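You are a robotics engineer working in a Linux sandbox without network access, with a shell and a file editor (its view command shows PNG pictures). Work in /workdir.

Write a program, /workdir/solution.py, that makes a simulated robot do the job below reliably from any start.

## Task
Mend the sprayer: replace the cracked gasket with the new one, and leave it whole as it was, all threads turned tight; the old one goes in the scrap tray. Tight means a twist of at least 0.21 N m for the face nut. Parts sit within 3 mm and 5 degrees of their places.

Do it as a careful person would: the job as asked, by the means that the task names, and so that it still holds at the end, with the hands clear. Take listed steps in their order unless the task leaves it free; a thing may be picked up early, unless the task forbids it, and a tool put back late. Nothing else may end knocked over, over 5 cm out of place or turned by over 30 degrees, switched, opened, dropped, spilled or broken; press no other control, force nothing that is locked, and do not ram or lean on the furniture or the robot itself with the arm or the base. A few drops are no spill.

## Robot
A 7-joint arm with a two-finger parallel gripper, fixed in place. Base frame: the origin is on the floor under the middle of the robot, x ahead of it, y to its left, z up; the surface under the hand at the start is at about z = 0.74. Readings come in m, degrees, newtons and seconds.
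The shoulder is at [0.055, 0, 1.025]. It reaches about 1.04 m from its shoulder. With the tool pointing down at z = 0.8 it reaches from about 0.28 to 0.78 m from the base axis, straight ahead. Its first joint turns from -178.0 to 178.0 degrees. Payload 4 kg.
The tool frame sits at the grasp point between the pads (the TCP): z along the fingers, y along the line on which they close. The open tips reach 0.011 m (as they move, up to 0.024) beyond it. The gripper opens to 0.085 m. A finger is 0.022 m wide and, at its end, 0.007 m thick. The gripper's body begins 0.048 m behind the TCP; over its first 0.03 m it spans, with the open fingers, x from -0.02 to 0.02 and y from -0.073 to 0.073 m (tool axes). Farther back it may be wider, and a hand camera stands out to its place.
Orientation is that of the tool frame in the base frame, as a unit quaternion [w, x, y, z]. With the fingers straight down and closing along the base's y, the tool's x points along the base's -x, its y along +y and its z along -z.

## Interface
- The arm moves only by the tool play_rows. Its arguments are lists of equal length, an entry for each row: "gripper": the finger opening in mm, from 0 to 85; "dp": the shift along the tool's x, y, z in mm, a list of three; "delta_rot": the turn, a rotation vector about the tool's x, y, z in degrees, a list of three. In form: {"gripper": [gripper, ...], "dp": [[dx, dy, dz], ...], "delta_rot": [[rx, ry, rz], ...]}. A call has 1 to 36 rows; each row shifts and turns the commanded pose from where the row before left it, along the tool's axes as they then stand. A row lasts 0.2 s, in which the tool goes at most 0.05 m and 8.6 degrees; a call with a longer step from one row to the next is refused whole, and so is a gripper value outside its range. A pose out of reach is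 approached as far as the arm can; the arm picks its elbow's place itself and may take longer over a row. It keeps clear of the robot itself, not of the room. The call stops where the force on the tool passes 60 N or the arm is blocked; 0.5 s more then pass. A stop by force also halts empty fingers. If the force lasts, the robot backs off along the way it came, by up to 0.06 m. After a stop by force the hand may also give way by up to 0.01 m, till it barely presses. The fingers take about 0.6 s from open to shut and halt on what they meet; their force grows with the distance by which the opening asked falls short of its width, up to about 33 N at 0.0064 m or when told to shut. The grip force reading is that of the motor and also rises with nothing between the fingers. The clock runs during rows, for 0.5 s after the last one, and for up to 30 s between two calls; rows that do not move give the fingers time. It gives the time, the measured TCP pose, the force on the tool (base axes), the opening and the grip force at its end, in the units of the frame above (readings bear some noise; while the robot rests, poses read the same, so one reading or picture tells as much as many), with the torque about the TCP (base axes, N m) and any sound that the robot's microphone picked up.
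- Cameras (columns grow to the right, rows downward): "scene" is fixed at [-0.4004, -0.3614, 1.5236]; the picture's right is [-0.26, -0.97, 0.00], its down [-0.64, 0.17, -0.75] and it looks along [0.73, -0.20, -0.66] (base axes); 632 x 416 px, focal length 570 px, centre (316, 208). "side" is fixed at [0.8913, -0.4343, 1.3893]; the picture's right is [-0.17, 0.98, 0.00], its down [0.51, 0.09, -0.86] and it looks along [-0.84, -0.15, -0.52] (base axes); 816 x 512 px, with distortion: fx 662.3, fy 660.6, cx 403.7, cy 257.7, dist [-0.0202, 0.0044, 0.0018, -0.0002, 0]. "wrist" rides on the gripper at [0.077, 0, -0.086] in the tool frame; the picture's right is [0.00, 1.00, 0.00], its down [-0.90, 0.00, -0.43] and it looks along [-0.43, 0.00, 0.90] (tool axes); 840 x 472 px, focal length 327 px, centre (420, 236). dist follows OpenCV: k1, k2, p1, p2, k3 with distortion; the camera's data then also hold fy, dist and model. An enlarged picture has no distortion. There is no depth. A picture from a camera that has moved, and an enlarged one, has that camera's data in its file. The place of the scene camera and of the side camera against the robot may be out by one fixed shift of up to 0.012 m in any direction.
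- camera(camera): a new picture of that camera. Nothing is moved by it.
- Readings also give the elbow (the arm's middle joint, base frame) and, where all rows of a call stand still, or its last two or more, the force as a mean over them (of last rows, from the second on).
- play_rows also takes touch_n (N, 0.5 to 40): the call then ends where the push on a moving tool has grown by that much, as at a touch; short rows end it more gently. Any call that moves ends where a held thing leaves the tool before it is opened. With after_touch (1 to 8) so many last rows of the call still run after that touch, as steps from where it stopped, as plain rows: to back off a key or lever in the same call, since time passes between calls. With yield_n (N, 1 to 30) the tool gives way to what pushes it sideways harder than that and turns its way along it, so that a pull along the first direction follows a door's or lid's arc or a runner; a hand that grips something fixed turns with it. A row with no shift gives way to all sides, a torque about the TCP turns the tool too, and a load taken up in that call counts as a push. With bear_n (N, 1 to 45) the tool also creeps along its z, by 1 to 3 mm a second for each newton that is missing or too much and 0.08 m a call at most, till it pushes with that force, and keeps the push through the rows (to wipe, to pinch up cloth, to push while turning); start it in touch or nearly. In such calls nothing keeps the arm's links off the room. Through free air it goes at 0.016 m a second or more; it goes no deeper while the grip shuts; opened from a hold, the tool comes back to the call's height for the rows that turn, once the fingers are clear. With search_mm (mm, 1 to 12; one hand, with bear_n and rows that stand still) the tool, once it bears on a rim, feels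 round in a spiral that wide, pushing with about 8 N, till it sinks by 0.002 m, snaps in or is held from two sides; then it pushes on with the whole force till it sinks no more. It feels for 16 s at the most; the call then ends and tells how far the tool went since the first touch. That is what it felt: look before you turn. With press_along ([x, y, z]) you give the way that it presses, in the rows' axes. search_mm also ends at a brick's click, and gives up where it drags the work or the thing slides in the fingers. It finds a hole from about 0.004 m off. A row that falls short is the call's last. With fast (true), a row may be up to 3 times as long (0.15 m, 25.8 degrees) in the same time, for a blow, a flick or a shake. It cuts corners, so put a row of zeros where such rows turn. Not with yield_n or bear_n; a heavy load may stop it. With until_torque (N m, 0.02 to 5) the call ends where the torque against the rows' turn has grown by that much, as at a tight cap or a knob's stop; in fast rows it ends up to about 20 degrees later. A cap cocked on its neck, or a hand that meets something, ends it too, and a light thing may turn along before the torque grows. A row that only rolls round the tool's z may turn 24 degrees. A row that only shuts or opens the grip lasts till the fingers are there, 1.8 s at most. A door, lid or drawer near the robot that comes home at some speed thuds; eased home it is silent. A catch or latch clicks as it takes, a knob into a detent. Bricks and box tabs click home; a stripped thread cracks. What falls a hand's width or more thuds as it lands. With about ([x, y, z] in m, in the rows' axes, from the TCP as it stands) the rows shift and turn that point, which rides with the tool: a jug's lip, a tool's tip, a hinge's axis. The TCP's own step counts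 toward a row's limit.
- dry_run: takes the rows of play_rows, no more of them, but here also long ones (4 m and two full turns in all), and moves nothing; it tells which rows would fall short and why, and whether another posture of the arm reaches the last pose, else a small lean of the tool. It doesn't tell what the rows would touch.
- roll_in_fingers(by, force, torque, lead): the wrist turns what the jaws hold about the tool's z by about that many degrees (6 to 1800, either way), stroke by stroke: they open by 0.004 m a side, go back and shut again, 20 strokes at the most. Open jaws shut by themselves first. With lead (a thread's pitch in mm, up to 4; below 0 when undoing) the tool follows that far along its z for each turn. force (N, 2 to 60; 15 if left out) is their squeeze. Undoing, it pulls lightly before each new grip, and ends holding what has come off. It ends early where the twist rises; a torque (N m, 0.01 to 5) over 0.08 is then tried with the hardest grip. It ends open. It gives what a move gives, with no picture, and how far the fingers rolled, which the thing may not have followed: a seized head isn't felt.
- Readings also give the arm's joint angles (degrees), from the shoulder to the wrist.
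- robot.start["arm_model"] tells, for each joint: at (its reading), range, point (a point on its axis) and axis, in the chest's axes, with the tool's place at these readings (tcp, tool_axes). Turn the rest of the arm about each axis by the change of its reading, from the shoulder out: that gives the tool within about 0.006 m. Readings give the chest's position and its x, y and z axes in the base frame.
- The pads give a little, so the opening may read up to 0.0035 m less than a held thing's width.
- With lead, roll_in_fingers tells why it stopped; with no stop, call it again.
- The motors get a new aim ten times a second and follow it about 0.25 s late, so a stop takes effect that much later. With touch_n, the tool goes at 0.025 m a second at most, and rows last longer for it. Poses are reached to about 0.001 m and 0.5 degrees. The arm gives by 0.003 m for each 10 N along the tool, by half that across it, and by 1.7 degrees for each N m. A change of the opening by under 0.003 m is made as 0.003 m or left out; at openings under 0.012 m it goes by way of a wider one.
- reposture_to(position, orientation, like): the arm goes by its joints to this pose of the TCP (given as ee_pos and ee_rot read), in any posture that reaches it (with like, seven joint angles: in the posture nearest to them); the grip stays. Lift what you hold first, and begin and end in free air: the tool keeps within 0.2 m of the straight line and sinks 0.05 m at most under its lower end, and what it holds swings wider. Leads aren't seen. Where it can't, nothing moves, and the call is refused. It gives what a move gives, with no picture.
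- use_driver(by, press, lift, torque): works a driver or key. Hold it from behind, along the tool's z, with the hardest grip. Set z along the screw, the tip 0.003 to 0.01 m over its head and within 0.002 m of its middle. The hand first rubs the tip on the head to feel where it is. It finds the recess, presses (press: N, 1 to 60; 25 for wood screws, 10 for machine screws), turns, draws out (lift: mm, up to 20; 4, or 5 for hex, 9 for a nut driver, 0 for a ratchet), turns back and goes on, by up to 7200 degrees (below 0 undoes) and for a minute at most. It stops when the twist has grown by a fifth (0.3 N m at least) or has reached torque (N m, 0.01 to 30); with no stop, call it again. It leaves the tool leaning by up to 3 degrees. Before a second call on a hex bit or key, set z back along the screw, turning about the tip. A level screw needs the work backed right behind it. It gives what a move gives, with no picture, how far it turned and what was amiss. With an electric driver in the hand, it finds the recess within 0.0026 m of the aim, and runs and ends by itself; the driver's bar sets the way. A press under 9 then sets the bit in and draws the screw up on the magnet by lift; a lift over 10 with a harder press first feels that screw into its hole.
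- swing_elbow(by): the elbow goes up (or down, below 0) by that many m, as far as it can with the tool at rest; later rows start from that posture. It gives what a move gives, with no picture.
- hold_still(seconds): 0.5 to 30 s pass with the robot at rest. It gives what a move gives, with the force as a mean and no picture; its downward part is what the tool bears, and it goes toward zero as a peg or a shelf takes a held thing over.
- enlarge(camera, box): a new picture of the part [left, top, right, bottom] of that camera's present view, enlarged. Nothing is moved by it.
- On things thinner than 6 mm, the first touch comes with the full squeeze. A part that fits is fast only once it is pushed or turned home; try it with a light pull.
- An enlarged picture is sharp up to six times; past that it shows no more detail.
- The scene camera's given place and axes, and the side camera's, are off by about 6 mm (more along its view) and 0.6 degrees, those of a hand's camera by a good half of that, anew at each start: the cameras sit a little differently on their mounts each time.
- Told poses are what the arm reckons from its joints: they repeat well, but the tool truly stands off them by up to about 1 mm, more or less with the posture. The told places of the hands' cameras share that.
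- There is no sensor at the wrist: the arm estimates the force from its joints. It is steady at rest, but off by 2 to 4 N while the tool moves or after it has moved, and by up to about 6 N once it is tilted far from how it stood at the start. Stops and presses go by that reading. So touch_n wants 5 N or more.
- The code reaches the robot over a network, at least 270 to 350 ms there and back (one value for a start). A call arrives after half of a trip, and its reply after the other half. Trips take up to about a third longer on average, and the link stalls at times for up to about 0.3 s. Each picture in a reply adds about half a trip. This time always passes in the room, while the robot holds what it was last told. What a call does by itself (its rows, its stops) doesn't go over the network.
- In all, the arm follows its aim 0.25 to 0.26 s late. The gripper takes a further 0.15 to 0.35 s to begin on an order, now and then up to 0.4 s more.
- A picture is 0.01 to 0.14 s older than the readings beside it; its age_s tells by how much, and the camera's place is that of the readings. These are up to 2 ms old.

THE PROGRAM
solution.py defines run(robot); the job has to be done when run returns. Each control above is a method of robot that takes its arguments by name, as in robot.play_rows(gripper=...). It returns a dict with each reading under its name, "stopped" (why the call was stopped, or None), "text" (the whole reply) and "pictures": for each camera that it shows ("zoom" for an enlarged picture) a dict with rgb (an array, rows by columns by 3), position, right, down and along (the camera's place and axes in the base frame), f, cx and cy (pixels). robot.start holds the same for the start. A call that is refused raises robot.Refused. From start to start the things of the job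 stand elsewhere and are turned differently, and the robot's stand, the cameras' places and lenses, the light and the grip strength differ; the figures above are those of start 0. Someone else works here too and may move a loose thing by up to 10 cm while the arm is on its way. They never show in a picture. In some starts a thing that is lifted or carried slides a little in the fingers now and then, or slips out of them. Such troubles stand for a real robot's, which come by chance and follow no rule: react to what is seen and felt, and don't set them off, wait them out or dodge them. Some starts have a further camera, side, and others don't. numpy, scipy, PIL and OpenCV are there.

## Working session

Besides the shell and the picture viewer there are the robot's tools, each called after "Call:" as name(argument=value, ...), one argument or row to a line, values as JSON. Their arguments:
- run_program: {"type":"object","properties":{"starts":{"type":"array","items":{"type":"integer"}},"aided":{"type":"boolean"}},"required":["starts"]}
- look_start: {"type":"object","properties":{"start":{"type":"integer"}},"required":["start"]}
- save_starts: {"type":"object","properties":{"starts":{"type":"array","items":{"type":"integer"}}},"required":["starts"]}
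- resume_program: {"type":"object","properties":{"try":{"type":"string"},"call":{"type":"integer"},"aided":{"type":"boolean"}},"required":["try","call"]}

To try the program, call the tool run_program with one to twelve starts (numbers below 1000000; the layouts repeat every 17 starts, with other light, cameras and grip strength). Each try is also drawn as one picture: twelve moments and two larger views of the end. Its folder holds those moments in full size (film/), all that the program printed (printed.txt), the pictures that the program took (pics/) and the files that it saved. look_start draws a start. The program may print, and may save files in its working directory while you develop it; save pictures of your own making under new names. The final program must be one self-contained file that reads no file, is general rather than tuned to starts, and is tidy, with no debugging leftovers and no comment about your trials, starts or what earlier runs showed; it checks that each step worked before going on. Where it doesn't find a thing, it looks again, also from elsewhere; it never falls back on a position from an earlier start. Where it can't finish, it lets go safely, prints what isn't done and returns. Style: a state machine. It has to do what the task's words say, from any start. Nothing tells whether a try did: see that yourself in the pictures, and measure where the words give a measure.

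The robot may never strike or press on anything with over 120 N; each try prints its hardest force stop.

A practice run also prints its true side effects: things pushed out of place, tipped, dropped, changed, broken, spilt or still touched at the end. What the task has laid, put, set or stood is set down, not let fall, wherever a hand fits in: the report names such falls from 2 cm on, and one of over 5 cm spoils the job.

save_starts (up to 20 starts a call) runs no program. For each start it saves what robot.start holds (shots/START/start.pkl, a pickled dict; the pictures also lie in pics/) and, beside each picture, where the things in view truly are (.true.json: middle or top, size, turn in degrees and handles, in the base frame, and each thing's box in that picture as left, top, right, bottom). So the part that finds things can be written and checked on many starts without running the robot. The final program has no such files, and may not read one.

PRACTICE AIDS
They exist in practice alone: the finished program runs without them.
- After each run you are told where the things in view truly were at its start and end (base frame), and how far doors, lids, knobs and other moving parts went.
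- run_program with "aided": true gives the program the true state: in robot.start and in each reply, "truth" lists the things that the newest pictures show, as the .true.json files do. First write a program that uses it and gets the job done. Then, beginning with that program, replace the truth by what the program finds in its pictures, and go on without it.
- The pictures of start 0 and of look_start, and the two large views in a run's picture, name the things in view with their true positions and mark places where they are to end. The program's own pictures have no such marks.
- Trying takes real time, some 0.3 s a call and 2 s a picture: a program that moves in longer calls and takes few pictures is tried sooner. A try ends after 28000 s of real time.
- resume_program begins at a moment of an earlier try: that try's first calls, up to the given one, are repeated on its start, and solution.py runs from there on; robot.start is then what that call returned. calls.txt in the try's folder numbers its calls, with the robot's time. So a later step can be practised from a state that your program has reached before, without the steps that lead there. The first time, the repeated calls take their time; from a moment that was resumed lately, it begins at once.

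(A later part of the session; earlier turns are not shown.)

```bash
cd /workdir/dev; cat p3_bench.py p4_robot.py
```

```text
# ---------------------------------------------------------------------------------------------
# The bench
# ---------------------------------------------------------------------------------------------

CELL = 0.003
CELLS = np.dstack(np.meshgrid(steps(0.96, CELL), steps(0.96, CELL), indexing="ij")) + SHOULDER[:2]
RANGE = apart(CELLS, SHOULDER)


def plan_pixels(view, z):
    """Where each cell of the ground plan, raised to this height, falls in the picture."""
    return view.project(np.dstack([CELLS, np.full(RANGE.shape, z)]))


def distance_outside(mask):
    """For each cell of the mask, the distance to the nearest cell outside it."""
    return CELL * cv2.distanceTransform(mask.astype(np.uint8), cv2.DIST_L2, 5)


def sightings(view, part, z, count):
    """The likeliest middles of a part whose top lies near height z, by its colour alone."""
    plan = view.pick(view.likeness(part.colour), plan_pixels(view, z))
    radius = np.hypot(*np.meshgrid(*[steps(part.radius + 0.02, CELL)] * 2))
    band = (radius > part.band[0] - CELL / 2) & (radius < part.band[1] + CELL / 2)
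    halo = (radius > part.radius + 0.008) & (radius < part.radius + 0.02)
    score = cv2.filter2D(plan, -1, band / band.sum() - halo / halo.sum()) * (RANGE > 0.18) * (RANGE < 0.92)
    found = []
    while len(found) < count and score.max() > 0.15:
        found.append(at_height(CELLS.reshape(-1, 2)[score.argmax()], z - part.thick / 2))
        score[apart(CELLS, found[-1]) < part.radius + 0.005] = 0
    return found


class Tray(NamedTuple):
    centre: np.ndarray
    yaw: float   # heading of its long sides

    def margin(self, points):
        """How far these points lie inside the rim; below zero outside."""
        local = (np.asarray(points)[..., :2] - self.centre[:2]) @ turned(UP, self.yaw)[:2, :2]
        return (TRAY_SIZE / 2 - np.abs(local)).min(-1)


def find_tray(view, bench_z):
    """The rectangle of the tray's size that fits the yellow in the picture best, or None."""
    yellow = np.where(view.likeness(YELLOW) > 0.3, 1.0, -1.0) * view.open
    plan = view.pick(yellow.astype(np.float32), plan_pixels(view, bench_z + 0.8 * TRAY_RIM))
    patch = np.dstack(np.meshgrid(*[steps(0.105, CELL)] * 2, indexing="ij"))
    best, tray = 0.6, None
    for yaw in range(0, 180, 5):
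        margin = Tray(np.zeros(3), yaw).margin(patch)
        shape = np.sign(margin) * (margin > -0.012)
        score = cv2.filter2D(plan, -1, shape / np.abs(shape).sum()) * (RANGE < 0.92)
        if score.max() > best:
            centre = at_height(CELLS.reshape(-1, 2)[score.argmax()], bench_z + TRAY_FLOOR)
            best, tray = score.max(), Tray(centre, yaw)
    return tray


class Bench:
    """What is known of the bench: its height, its bare wood and the things that stand on it."""

    def __init__(self):
        self.z = BENCH_ABOUT
        self.bare = np.zeros(RANGE.shape, bool)
        self.stem = None
        self.tray = None
        self.lever = None   # the cells over which the sprayer's lever may stand

    @property
    def head(self):
        return self.z + HEAD_HEIGHT

    @property
    def tip(self):
        return self.head + STEM_HEIGHT

    def seat(self, part):
        """The middle of a part that sits in its place on the stem."""
        return at_height(self.stem, self.head + part.seat + part.thick / 2)

    def on_stem(self, part, centre):
        return apart(centre, self.stem) < part.circles[0] and centre[2] > self.head

    def overhang(self, part, centre):
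        """By how much the sprayer stands over a part that lies beside it; below zero if it is clear."""
        return SPRAYER_OUTLINE[0][0] + part.radius - apart(centre, self.stem)

    def update(self, view):
        pixels = plan_pixels(view, self.z)
        seen = (view.pick(view.open, pixels) > 0) & (apart(CELLS, view.origin) < 2 * (view.origin[2] - self.z))
        wood = cv2.medianBlur((view.likeness(WOOD) > 0.35).astype(np.uint8), 5)
        self.bare[seen] = view.pick(wood, pixels)[seen] > 0

    def find_lever(self, view):
        """Narrow the lever's cells down to the side on which its blue grip shows."""
        away = apart(CELLS, self.stem)
        self.lever = away < LEVER_REACH
        blue = view.pick(view.likeness(BLUE), plan_pixels(view, self.z + LEVER_HEIGHT / 2)) > 0.5
        grip = CELLS[blue & self.lever & (away > 0.05)]
        if len(grip) > 5 and grip.std(0).max() < 0.01:
            self.lever &= apart(CELLS, grip.mean(0)) < 0.028

    def candidates(self, view, part):
        """Sightings of a part on the bench, where the view is steep, and on the stack; each with its floor."""
        top = self.head + part.seat
        low = sightings(view, part, self.z + part.thick + 0.008, 4)
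        high = sightings(view, part, top + part.thick, 3)
        return ([(centre, self.z) for centre in low if apart(centre, view.origin) < 1.4 * (view.origin[2] - self.z)]
                + [(centre, top) for centre in high if apart(centre, self.stem) < 0.04])

    def occupy(self, part, centre):
        self.bare[apart(CELLS, centre) < part.radius] = False

    def free_places(self, gasket, aslant):
        """A cost for setting a part down on each cell: near the sprayer, but clear of all things.

        A slanting hand needs more room, and a place nearer to the robot.
        """
        room, away = distance_outside(self.bare), apart(CELLS, self.stem)
        cost = away + 3 * np.maximum(0.085 - room, 0) + 3 * np.maximum(0.16 - away, 0)
        cost += 2 * np.maximum(RANGE - apart(self.stem, SHOULDER), 0)
        cost += aslant * 10 * (np.maximum(0.25 - away, 0) + np.maximum(RANGE - 0.55, 0))
        for end in (gasket, self.tray and self.tray.centre):
            if end is not None:
                lane = np.min([apart(CELLS, point) for point in np.linspace(self.stem, end, 6)], axis=0)
                cost += 2 * np.maximum(0.1 - lane, 0)
        return np.where((room > 0.055) & (away > 0.11) & (RANGE > 0.38) & (RANGE < 0.7), cost, np.inf)

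    def heights(self, part, centre):
        """A generous outline of all that stands on the bench except this part, cell by cell."""
        in_tray = self.tray.margin(CELLS) if self.tray else np.full(RANGE.shape, -1.0)
        clutter = ~self.bare & (in_tray < 0) & (apart(CELLS, centre) > part.radius + 0.008)
        large = distance_outside(distance_outside(clutter) < 0.08) < 0.08
        height = np.max([0.015 * clutter, TRAY_RIM * (np.abs(in_tray - 0.002) < 0.007),
                         LEVER_HEIGHT * self.lever, np.minimum(1.5 * distance_outside(large), 0.3)], axis=0)
        for radius, top in SPRAYER_OUTLINE:
            height = np.maximum(height, top * (apart(CELLS, self.stem) < radius))
        return self.z + height


def cell_of(points):
    index = np.rint((np.asarray(points)[..., :2] - CELLS[0, 0]) / CELL).astype(int)
    return tuple(np.moveaxis(np.clip(index, 0, len(CELLS) - 1), -1, 0))


# ---------------------------------------------------------------------------------------------
# The hand and its camera
# ---------------------------------------------------------------------------------------------

WIDE_OPEN = 0.085
FINGER_ROOM = 0.016     # by how much the open fingers are wider than a part
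SOFT_SQUEEZE = 0.0055   # by how much they are narrower than a rubber ring that gives


class Mishap(Exception):
    """A step did not work; the state machine recovers from it."""


class Impasse(Exception):
    """The job cannot be taken any further."""


class Hand:
    """The arm and the gripper, moved by poses in the base frame."""

    def __init__(self, robot):
        self.robot = robot
        self.opening = WIDE_OPEN
        self.load = None    # the part between the fingers
        self.grip = None    # its pose in the tool frame
        self.bias = np.zeros(3)     # of the position's reading against the camera's steadier one
        self.knocks = 0
        self.note(robot.start)

    def note(self, reply):
        """Take over the readings; returns why the call stopped, if it did."""
        self.position = np.array(reply["ee_pos"]) - self.bias
        self.axes = Rotation.from_quat(np.roll(reply["ee_rot"], -1)).as_matrix()
        self.gap, self.twist, self.wrist = reply["finger_gap"], reply["moment"][2], reply["joint angles"][6]
        stopped = reply["stopped"] or ""
        if self.load and ("left the tool" in stopped or not self.spans(self.load)):
            part, self.load = self.load, None
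            raise Mishap(f"the {part.name} slipped out of the fingers")
        return stopped

    def spans(self, part):
        """Whether the fingers are held apart by something as wide as this part."""
        return self.gap > self.opening + 0.001 and -0.006 < self.gap - 2 * part.radius < 0.003

    def play(self, shifts, turns, **options):
        return self.note(self.robot.play_rows(
            gripper=[1000 * self.opening] * len(shifts), dp=(1000 * np.array(shifts)).tolist(),
            delta_rot=np.array(turns).tolist(), **options))

    def pause(self, rows=3, **options):
        return self.play(np.zeros((rows, 3)), np.zeros((rows, 3)), **options)

    def fingers(self, opening):
        self.opening = min(opening, WIDE_OPEN)
        self.pause()

    def turn(self, angle):
        """Turn slowly about the fingers' axis, clockwise from above; returns the twist read then."""
        self.play(np.zeros((3, 3)), np.tile((0.0, 0.0, angle / 3), (3, 1)))
        return self.twist

    def way_to(self, position, axes, step):
        """Rows for a straight move; the hand spins the way that keeps its last joint in range."""
        swing = swung(self.axes[:, 2], axes[:, 2])
        spin = yaw_of((swing @ self.axes).T @ axes)
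        spin += 360 * round((self.wrist - spin - wrap(heading(position) - heading(self.position))) / 360)
        swing, shift = rotation_vector(swing), position - self.position
        count = int(max(np.linalg.norm(shift) / step, np.hypot(spin, np.linalg.norm(swing)) / 8)) + 1
        way = [turned(swing, t) @ self.axes @ turned(UP, spin * t) for t in np.linspace(0, 1, count + 1)]
        return ([shift @ now / count for now in way[:-1]],
                [rotation_vector(now.T @ then) for now, then in zip(way, way[1:])])

    def move(self, position, axes=None, step=None, touch=None):
        """Go straight to a pose. With touch (N), stop at a contact and tell whether there was one."""
        start, axes = self.position, within_reach(position, self.axes if axes is None else axes)
        shifts, turns = self.way_to(position, axes, step or (0.025 if self.load else 0.04))
        for first in range(0, len(shifts), 36):
            stopped = self.play(shifts[first:first + 36], turns[first:first + 36],
                                **({"touch_n": touch} if touch else {}))
            if stopped and touch:
                return True
            if stopped:
                self.knocks += 1
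                raise Mishap(f"the arm was stopped: {stopped}")
            aim = start + (position - start) * min((first + 36) / len(shifts), 1)
            if np.linalg.norm(self.position - aim) > 0.008:
                raise Mishap("the arm fell short of its aim")
        return False

    def sink(self, depth, touch=6):
        """Creep straight down until something is felt; tells whether it was."""
        return self.move(self.position - depth * UP, step=0.002, touch=touch)

    def travel(self, position, axes, safe_z):
        """Rise to a safe height, go across, and come down; the empty hand feels its way down."""
        if apart(position, self.position) > 0.012 or angle_between(axes[:, 0], self.axes[:, 0]) > 12:
            if self.position[2] < safe_z - 0.003:
                self.move(at_height(self.position, safe_z))
            if position[2] < safe_z:
                self.move(at_height(position, safe_z), axes)
        feeling = not self.load and position[2] < min(self.position[2], safe_z - 0.05)
        if self.move(position, axes, touch=15 if feeling else None):
            raise Mishap("the hand met something on its way down")

    def grasp(self, part):
        """Shut on a part; ease off if it is of rubber and squashes."""
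        self.fingers(0.0)
        if part.soft and self.gap < 2 * part.radius - 0.004:
            self.fingers(2 * part.radius - SOFT_SQUEEZE)
        if not self.spans(part):
            raise Mishap(f"the fingers did not close on the {part.name}")
        self.load = part

    def release(self, part):
        self.load = None
        self.fingers(2 * part.radius + FINGER_ROOM - 0.002)

    def roll(self, travel, **options):
        """Turn the nut this far down its thread (up, below zero); returns why it stopped earlier."""
        start, way, self.load = self.position[2], np.sign(travel), None
        for _ in range(5):
            stopped = self.note(self.robot.roll_in_fingers(by=1080 * way, lead=1000 * PITCH * way, **options))
            self.opening = 0.0 if "still held" in stopped else self.gap
            if stopped or (start - self.position[2]) / travel > 1:
                break
        return stopped

    def raise_elbow(self):
        self.note(self.robot.swing_elbow(by=0.3))

    def held_pose(self):
        return Pose(self.position + self.axes @ self.grip.centre, self.axes @ self.grip.axis)


class Eye:
    """The wrist camera."""

    def __init__(self, robot, hand):
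        self.robot, self.hand = robot, hand
        self.mount = np.zeros(6)
        self.wood = None
        picture = robot.start["pictures"]["wrist"]
        self.focal, self.middle = picture["f"], (picture["cx"], picture["cy"])
        self.size = np.array(picture["rgb"].shape[1::-1])

    def view(self, picture):
        """The picture without the fingers. Its pose is steadier than the hand's own reading."""
        hand, told = self.hand, Camera.of(picture)
        hand.axes = Rotation.from_matrix(told.axes @ CAMERA_AXES.T).as_matrix()
        position = told.origin - hand.axes @ CAMERA_AT
        hand.bias, hand.position = hand.bias + 0.2 * (hand.position - position), position
        if self.wood is None:
            self.wood = wood_tint(picture["rgb"])
        view = View(picture, self.wood, self.mount)
        finger = finger_points(hand.gap, finger_reach(hand.gap))
        for side in (1, -1):
            view.hide(hand.position + finger * [1, side, 1] @ hand.axes.T, 0.001)
        return view

    def overview(self):
        view = self.view(self.robot.camera(camera="wrist")["pictures"]["wrist"])
        if self.hand.load:
            (centre, axis), part = self.hand.held_pose(), self.hand.load
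            ends = centre + np.outer((0.5, -0.5), axis * part.thick)
            view.hide(rim(ends, np.tile(axis, (2, 1)), part.radius, 16)[0].reshape(-1, 3), 0.005)
        return view

    def close_up(self, point, half=0.042):
        """An enlarged view round a point; None if the camera does not have it in its field."""
        hand = self.hand
        camera = Camera(hand.position + hand.axes @ CAMERA_AT, hand.axes @ CAMERA_AXES,
                        self.focal, self.middle, self.mount)
        pixel, reach = camera.project(point), half * camera.scale(point)
        if np.any(pixel < 5) or np.any(pixel > self.size - 5):
            return None
        box = np.clip([pixel - reach, pixel + reach], 0, self.size).astype(int)
        return self.view(self.robot.enlarge(camera="wrist", box=box.ravel().tolist())["pictures"]["zoom"])

    def check(self, part, pose, play=0.005):
        """The part's exact pose if it is about where it is expected, else None."""
        view = self.close_up(pose.centre)
        return view and fit_part(view, part, around(view, pose.centre, play, 0.004), (pose.axis,))

    def search(self, part, centre, floor):
        """The part's fit from a rough sighting, however it rests; None if it is something else."""
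        view = self.close_up(centre, 0.06)
        if not view:
            return None
        fit = (best_fit(view, part, around(view, centre, 0.009, 0.02))
               or best_fit(view, part, around(view, centre, 0.012, 0.016, 0.002), LEANS, 20, 0.002))
        if not fit or fit.pose.centre[2] < floor - 0.008:
            standing = view.on_plane(view.project(centre), floor + part.radius)
            fit = best_fit(view, part, around(view, standing, 0.024, 0.008, 0.002), ON_EDGE, 6, 0.002)
            if not fit or not -0.008 < fit.pose.centre[2] - standing[2] < 0.016:
                return None
        return None if mistaken(view, part, fit) else fit

    def shows_underside(self, part, pose):
        """Whether a part that was taken to lie upright lies the other way up, by its marks or its shape."""
        view = self.close_up(pose.centre)
        upright, over = (refine_pose(view, view.likeness(part.colour), part, guess, 3.0)
                         for guess in (pose, turned_over(part, pose)))
        marked = mark_share(view, part, pose) > part.marks.share
        return marked != part.marks.upper or over.edges > upright.edges + 0.07

    def check_grip(self):
        """Measure how the load sits in the fingers, where it may have slid; tells whether it was seen."""
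        hand = self.hand
        centre, axis = hand.held_pose()
        view = self.close_up(centre)
        for play, swing in ((0.003, 6), (0.016, 45)):
            centres = centre + lattice(steps(play, 0.001), (0.0,), steps(play, 0.001)) @ hand.axes.T
            axes = [turned(hand.axes[:, 1], angle) @ axis for angle in steps(swing, 3)]
            pose = fit_part(view, hand.load, centres, axes, 8)
            if pose:
                hand.grip = Pose((pose.centre - hand.position) @ hand.axes, pose.axis @ hand.axes)
                return True
        return False
```

```bash
cd /workdir/dev; sed -n 1,290p p5_job.py
```

```text
# ---------------------------------------------------------------------------------------------
# The job
# ---------------------------------------------------------------------------------------------


class State(Enum):
    SURVEY = auto()
    CALIBRATE = auto()
    NEXT = auto()
    FIND = auto()
    UNSCREW = auto()
    PICK = auto()
    CARRY = auto()
    PARK = auto()
    SCRAP = auto()
    FIT = auto()
    SCREW = auto()
    TIGHTEN = auto()
    INSPECT = auto()
    RECOVER = auto()
    END = auto()


MAX_VISITS = 16     # of one state for one part
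MAX_KNOCKS = 3
SLANT = 45          # the most that the hand leans


def grip_position(part, pose, axes):
    """Where the TCP goes so that the shut fingertips end just short of the part's far side.

    Slanting fingers take it with the corner that reaches farthest.
    """
    near = -pose.axis * np.sign(pose.axis @ axes[:, 2])
    half_tip = 0.011 * axes[:, 0] * np.sign(axes[:, 0] @ near)
    spare = 0.0015 + 0.5 * (part.thick - part.side)
    rise = min(half_tip @ near, part.side - spare - 0.005)
    aside = half_tip * (1 - (rise + 1e-9) / (half_tip @ near + 1e-9))
    tips = pose.centre + near * (spare + rise - part.thick / 2) + aside
    return tips - axes[:, 2] * finger_reach(2 * part.radius)


def resting(axis):
    """The axis that a part so turned is given on the bench: upright, on edge or upside down."""
    return UP if axis[2] > 0.3 else unit(axis * [1, 1, 0]) if axis[2] > -0.85 else -UP


class Job:
    """The state machine: each state is a method that returns the next state."""

    def __init__(self, robot):
        self.robot = robot
        self.hand = Hand(robot)
        self.eye = Eye(robot, self.hand)
        self.bench = Bench()
        self.stack = list(WORN)     # what sits on the stem, from below
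        self.poses = {}             # where each part was seen last
        self.part = None            # the part in work
        self.threaded = None        # the part that was last put on the stem without a mishap
        self.calibrated = self.scrapped = self.tight = self.inspected = False
        self.fallen = set()         # parts that may have tumbled
        self.failed = []            # poses of the hand that did not get through to a part or place
        self.visits = Counter()

    def run(self):
        state = State.SURVEY
        while state is not State.END:
            self.visits[state, self.part] += 1
            try:
                if self.visits[state, self.part] > MAX_VISITS or self.hand.knocks >= MAX_KNOCKS:
                    raise Impasse("too many attempts have failed")
                state = getattr(self, state.name.lower())()
            except (Mishap, Impasse, self.robot.Refused) as trouble:
                print(f"{state.name}: {trouble}")
                state = State.END if isinstance(trouble, Impasse) else State.RECOVER
        self.withdraw()
        self.report()

    # ----- moving about

    @property
    def safe_z(self):
        """A height of the TCP at which the fingers and their load pass over the stem."""
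        return self.bench.tip + 0.042

    def go(self, position, axes=None):
        axes = pointing_down(heading(position)) if axes is None else axes
        aslant = max(axes[2, 2], self.hand.axes[2, 2]) > -0.9
        self.hand.travel(position, axes, self.safe_z + 0.04 * aslant)

    def go_over(self, point):
        self.go(at_height(point, self.safe_z))

    def rise(self):
        self.hand.move(at_height(self.hand.position, max(self.safe_z, self.hand.position[2])))

    def look_out(self, direction):
        """Take up a high, outward-looking stand in this direction."""
        position = at_height(SHOULDER + 0.5 * level(direction), self.bench.z + 0.36)
        axes = leaning_out(position, pointing_down(direction), 30)
        while abs(wrap(direction - heading(self.hand.position))) > 70:
            self.look_out(heading(self.hand.position) + np.copysign(60, wrap(direction - heading(self.hand.position))))
        self.go(position, axes)

    def look_round(self):
        """Take an overview, and bring the map of the bench and the tray's place up to date."""
        view = self.eye.overview()
        self.bench.update(view)
        self.bench.tray = find_tray(view, self.bench.z) or self.bench.tray
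        return view

    def overviews(self, point):
        """Overviews from over a point, then from ever farther stands round the sprayer."""
        self.go_over(point)
        yield self.look_round()
        direction = heading(self.bench.stem)
        for distance, turn in ((0.64, 0), (0.6, 22), (0.6, -22), (0.45, 0)):
            self.go(at_height(SHOULDER + distance * level(direction + turn), self.bench.z + 0.3))
            yield self.look_round()
        for turn in (0, -20, 30):
            self.look_out(direction + turn)
            yield self.look_round()

    def clearest(self, part, centre, options):
        """Of these (cost, position, axes) for a hand at the part, the one with the most room."""
        options = [option for option in options if reachable(*option[1:], WRIST_TURN)]
        if not options:
            self.failed.append((centre, np.zeros((3, 3))))
            raise Mishap(f"the hand cannot reach the {part.name}'s place")
        heights = self.bench.heights(part, centre)
        opening = 2 * part.radius + FINGER_ROOM
        outline = hand_points(opening, finger_reach(2 * part.radius))

        def cost(option):
            bias, position, axes = option
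            points = position + outline @ axes.T
            clash = np.maximum(heights[cell_of(points)] - points[:, 2], 0).sum()
            failed = sum((np.abs((axes * tried).sum(0)) > 0.97).sum()
                         for there, tried in self.failed if apart(position, there) < 0.03)
            strain = max(wrist_angles(position, axes)[1] - 135, 0)
            return bias + 400 * clash + 10 * failed + strain / 3

        return min(options, key=cost)[1:]

    def plan_grip(self, part, pose):
        """The hand's pose for the grip. Taken aslant, a part that is not upright gets a quarter turn."""
        def facing(axis, turn=0.0, lean=0.0):
            return swung(UP, axis) @ pointing_down(heading(pose.centre) + turn) @ turned((0, 1, 0), lean)

        if self.bench.on_stem(part, pose.centre):
            return grip_position(part, pose, facing(pose.axis)), facing(pose.axis)
        options = []
        for side, turn, lean in product((1, -1), range(-180, 180, 10), steps(SLANT, 5)):
            axes = facing(side * pose.axis, turn, lean)
            if angle_between(axes[:, 2], -UP) < SLANT + 4:
                tilt_left = angle_between(resting(pointing_down(0) @ (pose.axis @ axes)), UP)
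                cost = abs(turn) / 60 + np.sqrt(abs(lean)) + tilt_left / 4
                options.append((cost, grip_position(part, pose, axes), axes))
        return self.clearest(part, pose.centre, options)

    def placing(self, centre, turn=0.0):
        """The hand's pose that brings its load to rest, as far as the arm reaches, with its middle here."""
        grip, axes = self.hand.grip, pointing_down(heading(centre) + turn)
        axes = swung(axes @ grip.axis, resting(axes @ grip.axis)) @ axes
        axes = within_reach(centre - axes @ grip.centre, axes)
        return centre - axes @ grip.centre, axes

    def settle(self, position, axes):
        """Take out what the hand stands beside this pose, by the camera's steadier reading."""
        self.eye.close_up(self.hand.position)
        if apart(self.hand.position, position) > 0.0003:
            self.hand.move(at_height(position, self.hand.position[2]), axes)

    def look_again(self, part, pose):
        """From just over a loose part: its exact pose, and which way up it lies if it has fallen."""
        seen = self.eye.check(part, pose)
        if not seen and self.bench.overhang(part, pose.centre) > -0.02:
            return pose     # the sprayer hides it from here
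        if not seen:
            raise Mishap(f"the {part.name} is no longer there")
        if part in self.fallen and part.marks and seen.tilt < 45 and self.eye.shows_underside(part, seen):
            return turned_over(part, seen)
        return seen

    def take_hold(self, part, pose):
        """Bring the open fingers down round the part and grip it."""
        hand = self.hand
        position, axes = self.plan_grip(part, pose)
        self.failed.append((position, axes))
        hand.opening = 2 * part.radius + FINGER_ROOM
        if not self.bench.on_stem(part, pose.centre):
            self.go(position + 0.05 * UP, axes)
            seen = self.look_again(part, pose)
            if seen.axis @ pose.axis < 0:
                self.failed.pop()
                return self.take_hold(part, seen)
            position, pose = position + seen.centre - pose.centre, seen
        self.go(position + 0.03 * UP, axes)
        if hand.move(position, axes, step=0.004, touch=8) and hand.position[2] > position[2] + 0.002:
            raise Mishap(f"the fingers met something on their way to the {part.name}")
        self.settle(position, axes)
        hand.grasp(part)
        hand.grip = Pose((pose.centre - position) @ axes, pose.axis @ axes)
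        self.failed.pop()

    def lift(self):
        """Draw the load lightly up, off the stem or out from under the head; tells whether it came free."""
        hand, bench = self.hand, self.bench
        part, (centre, _) = hand.load, hand.held_pose()
        if bench.on_stem(part, centre):
            shift = max(bench.tip + part.thick / 2 + 0.004 - centre[2], 0.008) * UP
        else:
            overhang = max(bench.overhang(part, centre), 0.0) * (centre[2] < bench.head)
            shift = 0.025 * UP + overhang * unit(at_height(centre - bench.stem, 0.0))
        if hand.move(hand.position + shift, step=0.005, touch=12):
            return False
        if part in self.stack:
            self.stack.remove(part)
        return True

    def set_down(self, floor):
        """Lay the load on this point, let go and see that it lies there."""
        part, hand = self.hand.load, self.hand
        rest = Pose(floor, resting(pointing_down(0) @ hand.grip.axis))
        centre = floor + UP * (part.radius if rest.on_edge else part.thick / 2)

        def option(turn):
            position, axes = self.placing(centre, turn)
            askew = abs(angle_between(axes @ hand.grip.axis, UP) - rest.tilt)
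            return askew + (abs(abs(turn) - 90) / 5 if rest.on_edge else abs(turn) / 60), position, axes

        position, axes = self.clearest(part, centre, [option(turn) for turn in steps(120, 15)])
        self.failed.append((position, axes))
        self.go(position + 0.035 * UP, axes)
        self.eye.check_grip()
        hand.move(centre - axes @ hand.grip.centre - 0.004 * UP, axes, step=0.002, touch=6)
        held = hand.held_pose()
        if held.centre[2] > centre[2] + 0.012:
            raise Mishap(f"something is in the way of the {part.name}")
        self.failed.pop()
        self.poses[part] = Pose(at_height(held.centre, centre[2]), resting(held.axis))
        self.bench.occupy(part, held.centre)
        hand.release(part)
        hand.move(hand.position + 0.05 * UP)
        pose = self.eye.check(part, self.poses[part], 0.008)
        if not pose:
            raise Mishap(f"the {part.name} does not lie where it was put")
        self.poses[part] = pose

    # ----- judging

    @property
    def building(self):
        """Whether the part in work is the next to go on the stem."""
        return self.scrapped and self.part in MENDED[len(self.stack):][:1]

    def seated(self, part, pose):
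        off = pose.centre - self.bench.seat(part) if pose else np.ones(3)
        return np.hypot(*off[:2]) < 0.002 and abs(off[2]) < (0.001 if part is NUT else 0.0018) and pose.tilt < 3

    def see_on_stem(self, part):
        """From over the sprayer: the part's pose if it is anywhere on the stem, else None."""
        self.hand.opening = max(self.hand.opening, 0.06)
        self.go_over(self.bench.stem)
        seat = self.bench.seat(part)
        view = self.eye.close_up(seat + 0.006 * UP, 0.046)
        play, heights = part.circles[0] - 0.003, np.arange(-0.002, self.bench.tip + 0.012 - seat[2], 0.0015)
        pose = (fit_part(view, part, around(view, seat, 0.002, 0.004))
                or fit_part(view, part, seat + lattice(steps(play, 0.002), steps(play, 0.002), heights),
                            LEANS[:19], 10, 0.002))
        return pose if pose and self.bench.on_stem(part, pose.centre) else None

    # ----- states

    def survey(self):
        """Find the sprayer with the wrist camera, looking first where the fixed cameras show blue."""
        top = self.bench.head + FACE.seat + FACE.thick
        hints = [heading(centre) for name, picture in self.robot.start["pictures"].items() if name != "wrist"
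                 for centre in sightings(View(picture, wood_tint(picture["rgb"])), FACE, top, 1)]
        for direction in hints + [heading(self.hand.position) + turn for turn in (0, 35, -35, 70)]:
            self.look_out(direction)
            self.eye.wood = None
            view = self.look_round()
            for centre in sightings(view, FACE, top, 4):
                close = self.eye.close_up(centre, 0.05)
                pose = close and fit_part(close, FACE, around(close, centre, 0.01, 0.02), tilt_play=1)
                if pose and pose.tilt < 5 and abs(pose.centre[2] - centre[2]) < 0.025:
                    self.bench.stem = close.on_plane(close.project(pose.centre), centre[2])
                    for gasket in sightings(view, NEW, self.bench.z + TRAY_RIM, 1):
                        self.poses[NEW] = Pose(gasket, UP)
```

```bash
cd /workdir/dev; sed -n 290,570p p5_job.py; cat harness.py drop.py ev.sh lg.sh
```

```text
                        self.poses[NEW] = Pose(gasket, UP)
                    return State.CALIBRATE
        return State.END

    def calibrate(self):
        """See the nut from six stands and feel its top: that fixes the camera's mount and the stem."""
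        hand, bench, stands, seen = self.hand, self.bench, [], []
        self.eye.mount = np.zeros(6)
        for turn, height in ((-80, 0.04), (0, 0.04), (80, 0.04), (80, 0.0), (-80, 0.0), (0, 0.0)):
            self.go(at_height(bench.stem, self.safe_z + height), pointing_down(heading(bench.stem) + turn))
            view = self.eye.close_up(bench.seat(NUT))
            pose = fit_part(view, NUT, around(view, bench.seat(NUT), 0.014, 0.02), tilt_play=0.2)
            if pose:
                stands.append((view.origin, view.axes))
                seen.append(view.local(pose.centre))
        if len(seen) < 5:
            raise Mishap("the nut was not seen from all sides")
        _, bench.stem, _ = solve_mount(stands, seen, bench.seat(NUT)[2])
        hand.fingers(0.0)
        hand.move(bench.seat(NUT) + (NUT.thick / 2 + finger_reach(0.0) + 0.012) * UP)
        if not hand.sink(0.03):
            raise Mishap("the top of the nut was not felt")
        self.eye.close_up(bench.seat(NUT))
        bench.z = hand.position[2] - finger_reach(0.0) - NUT.thick - NUT.seat - HEAD_HEIGHT
        self.rise()
        self.eye.mount, bench.stem, misfit = solve_mount(stands, seen, bench.seat(NUT)[2])
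        if misfit > 2.5:
            raise Mishap("the views of the nut do not agree")
        self.poses.update({part: Pose(bench.seat(part), UP) for part in WORN})
        hand.fingers(WIDE_OPEN)
        self.go(at_height(bench.stem - 0.06 * level(heading(bench.stem)), bench.z + 0.3))
        bench.find_lever(self.look_round())
        self.calibrated = True
        return State.NEXT

    def next(self):
        """Choose the part to work on from how far the job is."""
        if OLD in self.stack:
            self.part = self.stack[-1]
        elif not self.scrapped:
            self.part = OLD
        elif len(self.stack) < len(MENDED):
            self.part = MENDED[len(self.stack)]
        else:
            return State.INSPECT if self.tight else State.TIGHTEN
        return State.FIND

    def trust(self, fit, earlier):
        """How far a fit is believed: more if earlier views agree, less if the hand has failed there.

        The tray's wall looks much like a part on edge.
        """
        centre, tray = fit.pose.centre, self.bench.tray
        agreeing = sum(np.linalg.norm(other.pose.centre - centre) < 0.007 for other in earlier)
        failures = sum(apart(centre, there) < 0.03 for there, _ in self.failed)
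        wall = bool(fit.pose.on_edge and tray and abs(tray.margin(centre)) < 0.025)
        return fit.edges + 0.15 * min(agreeing, 2) - 0.1 * failures - 0.25 * wall

    def locate(self, part):
        """Look for a part where it was last, then on the stem, then all over the bench."""
        last = self.poses.get(part)
        self.hand.opening = WIDE_OPEN
        if last and not self.bench.on_stem(part, last.centre):
            self.go_over(last.centre)
            self.look_round()
            pose = self.eye.check(part, last, 0.01)
        else:
            pose = self.see_on_stem(part)
        if pose:
            return pose
        earlier, best = [], LIKELY
        for view in self.overviews(last.centre if last else self.bench.stem):
            fits = [self.eye.search(part, *candidate) for candidate in self.bench.candidates(view, part)]
            for fit in filter(None, fits):
                if self.trust(fit, earlier) > best:
                    best, pose = self.trust(fit, earlier), fit.pose
            if best > SURE:
                return pose
            earlier += filter(None, fits)
        return self.see_on_stem(part) or pose

    def find(self):
        part = self.part
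        pose = self.locate(part)
        if not pose:
            raise Impasse(f"the {part.name} is nowhere to be seen")
        self.poses[part] = pose
        if not self.bench.on_stem(part, pose.centre):
            return State.PICK
        if self.building and self.seated(part, pose) and part is self.threaded:
            self.stack.append(part)
            return State.NEXT
        if part is not NUT:
            return State.PICK
        return State.SCREW if self.building and pose.tilt < 3 else State.UNSCREW

    def unscrew(self):
        """Undo the nut by the length of its thread, until a light pull takes it off the stem."""
        hand, pose = self.hand, self.poses[NUT]
        self.take_hold(NUT, Pose(at_height(self.bench.stem, pose.centre[2]), UP))
        start, thread = hand.position, self.bench.seat(NUT)[2] + THREAD_LENGTH - pose.centre[2]
        if thread < PITCH:
            if self.lift():
                return State.CARRY
            hand.move(start)
        if "still held" in hand.roll(-max(thread, PITCH), force=30, torque=1.0):
            hand.load = NUT
            if self.lift():
                return State.CARRY
        hand.release(NUT)
        return State.FIND

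    def pick(self):
        self.take_hold(self.part, self.poses[self.part])
        if not self.lift():
            self.hand.release(self.part)
            raise Mishap(f"the {self.part.name} is caught")
        return State.CARRY

    def carry(self):
        """See that the part is in the hand, and choose where it goes."""
        if not self.eye.check_grip() or not self.well_held():
            return State.PARK
        return State.SCRAP if self.part is OLD else State.FIT if self.building else State.PARK

    def park(self):
        """Lay the part on bare wood near the sprayer."""
        gasket = self.poses[NEW].centre if NEW in self.poses and NEW not in self.stack else None
        aslant = angle_between(self.hand.grip.axis, -UP) > 25
        cost = self.bench.free_places(gasket, aslant)
        for there, _ in self.failed:
            cost[apart(CELLS, there) < 0.05] = np.inf
        if np.isinf(cost.min()):
            self.look_out(heading(self.bench.stem))
            self.look_round()
            return State.PARK
        place = at_height(CELLS.reshape(-1, 2)[cost.argmin()], self.bench.z)
        self.go_over(place)
        self.look_round()
        if np.isinf(self.bench.free_places(gasket, aslant)[cell_of(place)]):
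            return State.PARK
        self.set_down(place)
        return State.NEXT if self.poses[self.part].tilt < 45 else State.FIND

    def scrap(self):
        """Lay the cracked gasket in the middle of the tray."""
        bench = self.bench
        last, bench.tray = bench.tray, None
        for _ in self.overviews(last.centre - 0.02 * level(heading(last.centre)) if last else bench.stem):
            if bench.tray:
                break
        if not bench.tray:
            raise Impasse("the tray is nowhere to be seen")
        if apart(bench.tray.centre, self.hand.position) > 0.05:
            return State.SCRAP
        self.set_down(bench.tray.centre)
        self.look_round()
        self.scrapped = bench.tray.margin(self.poses[OLD].centre) > OLD.radius
        return State.NEXT

    def fit(self):
        """Thread the part on the stem and lower it as far as it goes."""
        part, hand, bench = self.part, self.hand, self.bench
        over = at_height(bench.stem, bench.tip + part.thick / 2 + 0.006)
        for height in (0.012, 0.0, 0.0, 0.0):
            self.go(*self.placing(over + height * UP))
            if not self.eye.check_grip() or not self.well_held():
                return State.PARK
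            if height == 0 and apart(hand.held_pose().centre, over) < 0.0004:
                break
        home = bench.seat(part) + THREAD_LENGTH * UP * (part is NUT)
        if not hand.move(*self.placing(home + 0.009 * UP), step=0.002, touch=6):
            self.settle(*self.placing(home))
            hand.move(*self.placing(home - 0.003 * UP), step=0.002, touch=6)
        if hand.held_pose().centre[2] > home[2] + 0.003:
            hand.pause(8, bear_n=8, search_mm=3, press_along=(-UP @ hand.axes).tolist())
        if hand.held_pose().centre[2] - part.thick / 2 > bench.tip - 0.002:
            raise Mishap(f"the {part.name} did not go on the stem")
        self.poses[part], self.threaded = hand.held_pose(), part
        if part is NUT:
            return State.SCREW
        hand.release(part)
        return State.FIND

    def well_held(self):
        """Whether the load sits so that it can go on the stem; the nut must turn about the tool's axis."""
        (x, _, z), lean = self.hand.grip.centre, angle_between(self.hand.grip.axis, -UP)
        depth = finger_reach(self.hand.gap) - z
        if self.part is NUT:
            return abs(x) < 0.0008 and lean < 2.5 and 0.001 < depth < 0.007
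        return abs(x) < 0.009 and lean < 15 and depth < self.part.thick / 2 + 0.002

    def screw(self):
        """Run the nut down its thread."""
        hand, self.threaded = self.hand, NUT
        if not hand.load:
            self.take_hold(NUT, Pose(at_height(self.bench.stem, self.poses[NUT].centre[2]), UP))
            hand.sink(0.003)
        hand.roll(THREAD_LENGTH + 0.0015, force=25, torque=0.35)
        hand.release(NUT)
        before, self.poses[NUT] = self.poses[NUT], self.see_on_stem(NUT) or self.poses[NUT]
        stuck = before.centre[2] - self.poses[NUT].centre[2] < PITCH / 2
        return State.UNSCREW if stuck and not self.seated(NUT, self.poses[NUT]) else State.FIND

    def tighten(self):
        """Turn the nut on until it stays behind and its corners wedge the fingers apart.

        The highest twist that it bears meanwhile is set against the reading of the open hand.
        """
        hand = self.hand
        self.take_hold(NUT, Pose(self.bench.seat(NUT), UP))
        twists, gaps = np.array([(hand.turn(3), hand.gap) for _ in range(30)]).T
        hand.release(NUT)
        idle = np.mean([hand.turn(3) for _ in range(6)])
        twist = np.convolve(twists, np.ones(4) / 4, "valid").max() - idle
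        wedged = (gaps - np.minimum.accumulate(gaps)).max() > 0.001
        print(f"TIGHTEN: the nut bears {twist:.2f} N m")
        self.tight = wedged and twist > TIGHT + 0.12
        return State.NEXT

    def inspect(self):
        """A last look at the sprayer and into the tray."""
        if not all(self.seated(part, self.see_on_stem(part)) for part in (NUT, FACE)):
            return State.END
        pose = self.locate(OLD)
        self.scrapped = bool(pose) and self.bench.tray.margin(pose.centre) > OLD.radius
        self.inspected = self.scrapped
        return State.END if self.scrapped else State.NEXT

    def recover(self):
        """Get the hand clear, then take the work up again from what is seen."""
        self.fallen.add(self.part)
        self.threaded = None
        if self.hand.load and not self.lift():
            self.hand.release(self.hand.load)
        if not self.hand.load:
            self.hand.fingers(max(self.hand.gap, 2 * self.part.radius + FINGER_ROOM) if self.part else WIDE_OPEN)
        self.rise()
        self.hand.raise_elbow()
        if not self.calibrated:
            return State.SURVEY
        if self.hand.load:
            return State.CARRY
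        return State.NEXT if len(self.stack) == len(MENDED) and self.scrapped else State.FIND

    # ----- the end

    def lay_down(self):
        """The last resort for a load: lower it where it is until it rests, and let go."""
        hand = self.hand
        hand.sink(hand.held_pose().centre[2] - self.bench.z)
        hand.release(hand.load)

    def stand_clear(self):
        hand = self.hand
        hand.fingers(max(hand.gap, 0.07))
        hand.move(at_height(hand.position, max(hand.position[2], self.safe_z + 0.08)))

    def withdraw(self):
        """Lay down what is still held and take the open hand up and away."""
        for step in (self.park, self.park, self.park, self.lay_down, self.stand_clear):
            try:
                if self.hand.load or step == self.stand_clear:
                    step()
            except (Mishap, Impasse, self.robot.Refused) as trouble:
                print(f"END: {trouble}")

    def report(self):
        undone = [] if self.scrapped else ["the cracked gasket is not in the scrap tray"]
        undone += [f"the {part.name} is not fitted" for part in MENDED if OLD in self.stack or part not in self.stack]
        undone += [] if self.tight else ["the nut is not tightened"]
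        undone += [] if self.inspected or undone else ["the last look did not show every part in its place"]
        print("Not done: " + "; ".join(undone) + "." if undone else "Done: the sprayer is mended.")


def run(robot):
    Job(robot).run()

# ======================= development harness (not part of the solution) =======================
import time as _time, traceback as _tb, builtins as _b, pickle as _pk
_log = open('log.txt', 'w'); _S = dict(clock=0, truth={}, n=0, job=None)
def _w(*a): _log.write('%7.1f ' % _S['clock'] + ' '.join(str(x) for x in a) + '\n'); _log.flush()
def print(*a): _w('PRINT', *a); _b.print(*[str(x)[:150] for x in a])
def _mm(v): return np.round(np.array(v) * 1000, 1).tolist()
class _Proxy:
    def __init__(s, r): s._r = r; s.start = r.start; s.Refused = r.Refused
    def __getattr__(s, name):
        f = getattr(s._r, name)
        def call(**kw):
            res = f(**kw); _S['n'] += 1
            _S['clock'] = res.get('clock', _S['clock'])
            for t in res.get('truth') or []: _S['truth'][t['name']] = t
            if 'ee_pos' in res:
                opt = {k: v for k, v in kw.items() if k not in ('gripper', 'dp', 'delta_rot')}
                extra = ' / '.join(l for l in res['text'].split('\n') if not l.startswith(('clock','ee_','ft_','moment','finger_','joint','elbow','chest','mean')))
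                extra = extra.replace("the force on the tool changed by as much as was asked; the commanded pose now lies on the row's line, as far along as the tool got", 'TOUCH')
                _w('   #%d' % _S['n'], name[:4], len(kw.get('dp', [])), opt or '', _mm(res['ee_pos']), 'j7', res['joint angles'][6], 'F', res['ft_force'], 'Mz', res['moment'][2], 'gap', _mm(res['finger_gap']), res['finger_force'], extra[:260])
            else:
                _w('   #%d' % _S['n'], name, kw.get('box', ''))
                for pic in res['pictures'].values():
                    j = _S['job']; d = dict(pic, rgb=cv2.imencode('.jpg', pic['rgb'], [1, 95])[1], gap=j.hand.gap, wood=j.eye.wood, mount=j.eye.mount, truth=res.get('truth'), z=j.bench.z, stem=j.bench.stem)
                    _pk.dump(d, open('v%03d.pkl' % _S['n'], 'wb'))
            return res
        return call
_refine, _fit, _fits = refine_pose, best_fit, []
def refine_pose(*a):
    r = _refine(*a); _fits.append(r); return r
def best_fit(view, part, *a, **k):
    _fits.clear(); t0 = _time.process_time(); r = _fit(view, part, *a, **k); b = max(_fits, key=lambda f: f.edges)
    t = _S['truth'].get(part.name); j = _S['job']
    _w('      fit', part.name, 'ok' if r else 'NONE', 'e%.2f c%.2f t%.1f' % (b.edges, b.colour, b.pose.tilt), _mm(b.pose.centre),
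       ('err %s tt %s' % (_mm(b.pose.centre - t['centre']), t.get('tilt'))) if t else '',
       ('tool %s' % _mm((b.pose.centre - j.hand.position) @ j.hand.axes)) if j.hand.load else '',
       ('seat %s' % _mm(b.pose.centre - j.bench.seat(part))) if j.bench.stem is not None and apart(b.pose.centre, j.bench.stem) < 0.03 else '', '%.1fs' % (_time.process_time() - t0))
    return r
_solve = solve_mount
def solve_mount(*a):
    r = _solve(*a); _w('      mount', _mm(r[0][:3]), np.degrees(r[0][3:]).round(2), _mm(r[1]), 'rms %.2f' % r[2]); return r
_move, _view = Hand.move, Eye.view
def _mv(s, position, *a, **k):
    _S['aim'] = None; r = _move(s, position, *a, **k); _S['aim'] = None if k.get('touch') else position; return r
def _vw(s, pic):
    p = s.hand.position; r = _view(s, pic)
    if _S.get('aim') is not None: _w('      reached', _mm(s.hand.position - _S['aim']), 'reading', _mm(p - s.hand.position)); _S['aim'] = None
    return r
Hand.move, Eye.view = _mv, _vw
def _wrap(name):
    f = getattr(Job, name)
    def g(s):
        _w('STATE', name, s.part.name if s.part else ''); return f(s)
    setattr(Job, name, g)
for _s in State:
    if _s is not State.END: _wrap(_s.name.lower())
def run(robot):
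    j = _S['job'] = Job(_Proxy(robot))
    try: j.run()
    except Exception: _w(_tb.format_exc()); _b.print(_tb.format_exc()[-600:])
_mist = mistaken
def mistaken(view, part, fit):
    global best_fit
    keep, best_fit = best_fit, _fit
    r = _mist(view, part, fit); best_fit = keep
    if r: _w('PRINT rival')
    return r

# ---- dev: let parts fall on purpose while they travel, to practise the recovery
import random as _rnd
MAX_VISITS = 24
_D = dict(n=0, per={})
_mv0 = Hand.move
def _mvd(s, position, axes=None, step=None, touch=None):
    j = _S['job']; part = s.load
    if part and j.calibrated and not touch and apart(position, s.position) > 0.08 and j.well_held():
        out, back = apart(s.position, j.bench.stem) < 0.01, apart(position, j.bench.stem) < 0.01
        key = part.name, back
        _rnd.seed(repr((round(j.bench.stem[0], 6), _S['n'])))
        if (out or back) and key not in _D['per'] and _rnd.random() < _P:
            _D['per'][key] = 1
            L = apart(position, s.position); d = _rnd.uniform(0.0, 0.06) if _rnd.random() < 0.8 else _rnd.uniform(0, L)
            axes = within_reach(position, s.axes if axes is None else axes)
            sh, tu = s.way_to(position, axes, 0.025)
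            k = int(round((d if out else L - d) / L * len(sh))); k = min(max(k, 0), len(sh))
            sh, tu = (list(sh[:k + 1]) + [np.zeros(3)] * 3), (list(tu[:k + 1]) + [np.zeros(3)] * 3)
            g = [1000 * s.opening] * max(k - 1, 0); g += [85] * (len(sh) - len(g))
            _w('PRINT DROP %s %.0f' % ('out' if out else 'back', 1000 * d)); s.opening = WIDE_OPEN
            s.note(s.robot.play_rows(gripper=g, dp=(1000 * np.array(sh)).tolist(), delta_rot=np.array(tu).tolist()))
    return _mv0(s, position, axes, step, touch)
Hand.move = _mvd
_P = 0.45
_ms = mark_share
def mark_share(v, part, pose):
    r = _ms(v, part, pose); _w('PRINT marks %.2f tt %s' % (r, _S['truth'].get(part.name, {}).get('tilt'))); return r
_b_print = _b.print
def print(*a):
    _w('PRINT', *a)
    if str(a[0]).startswith(('Done', 'Not')): _b_print(*a)
#!/bin/bash
for r in "$@"; do echo "== $r: $(grep PRINT ../runs/$r/log.txt | grep -v -E "rival|marks" | cut -c1-90 | sed 's/PRINT //; s/slipped out of the fingers/SLIP/; s/the //g' | awk '{t=int($1); $1=""; if($0!=p){printf "%s%s;", t, $0}; p=$0} END{print ""}' | cut -c1-${W:-900})"; done
#!/bin/bash
# lg.sh run pattern before after [nth]
sed "s/np.float64//; s/ F \[[^]]*\]//; s/ Mz [^ ]*//" /workdir/runs/$1/log.txt | grep -v "reached \[" | awk -v p="$2" -v b=$3 -v a=$4 -v n=${5:-1} '{L[NR]=$0} $0~p{c++; if(c==n)h=NR} END{for(i=h-b;i<=h+a;i++) if(i in L) print substr(L[i],9,'${W:-175}')}' | sed 's/^ *//'
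```

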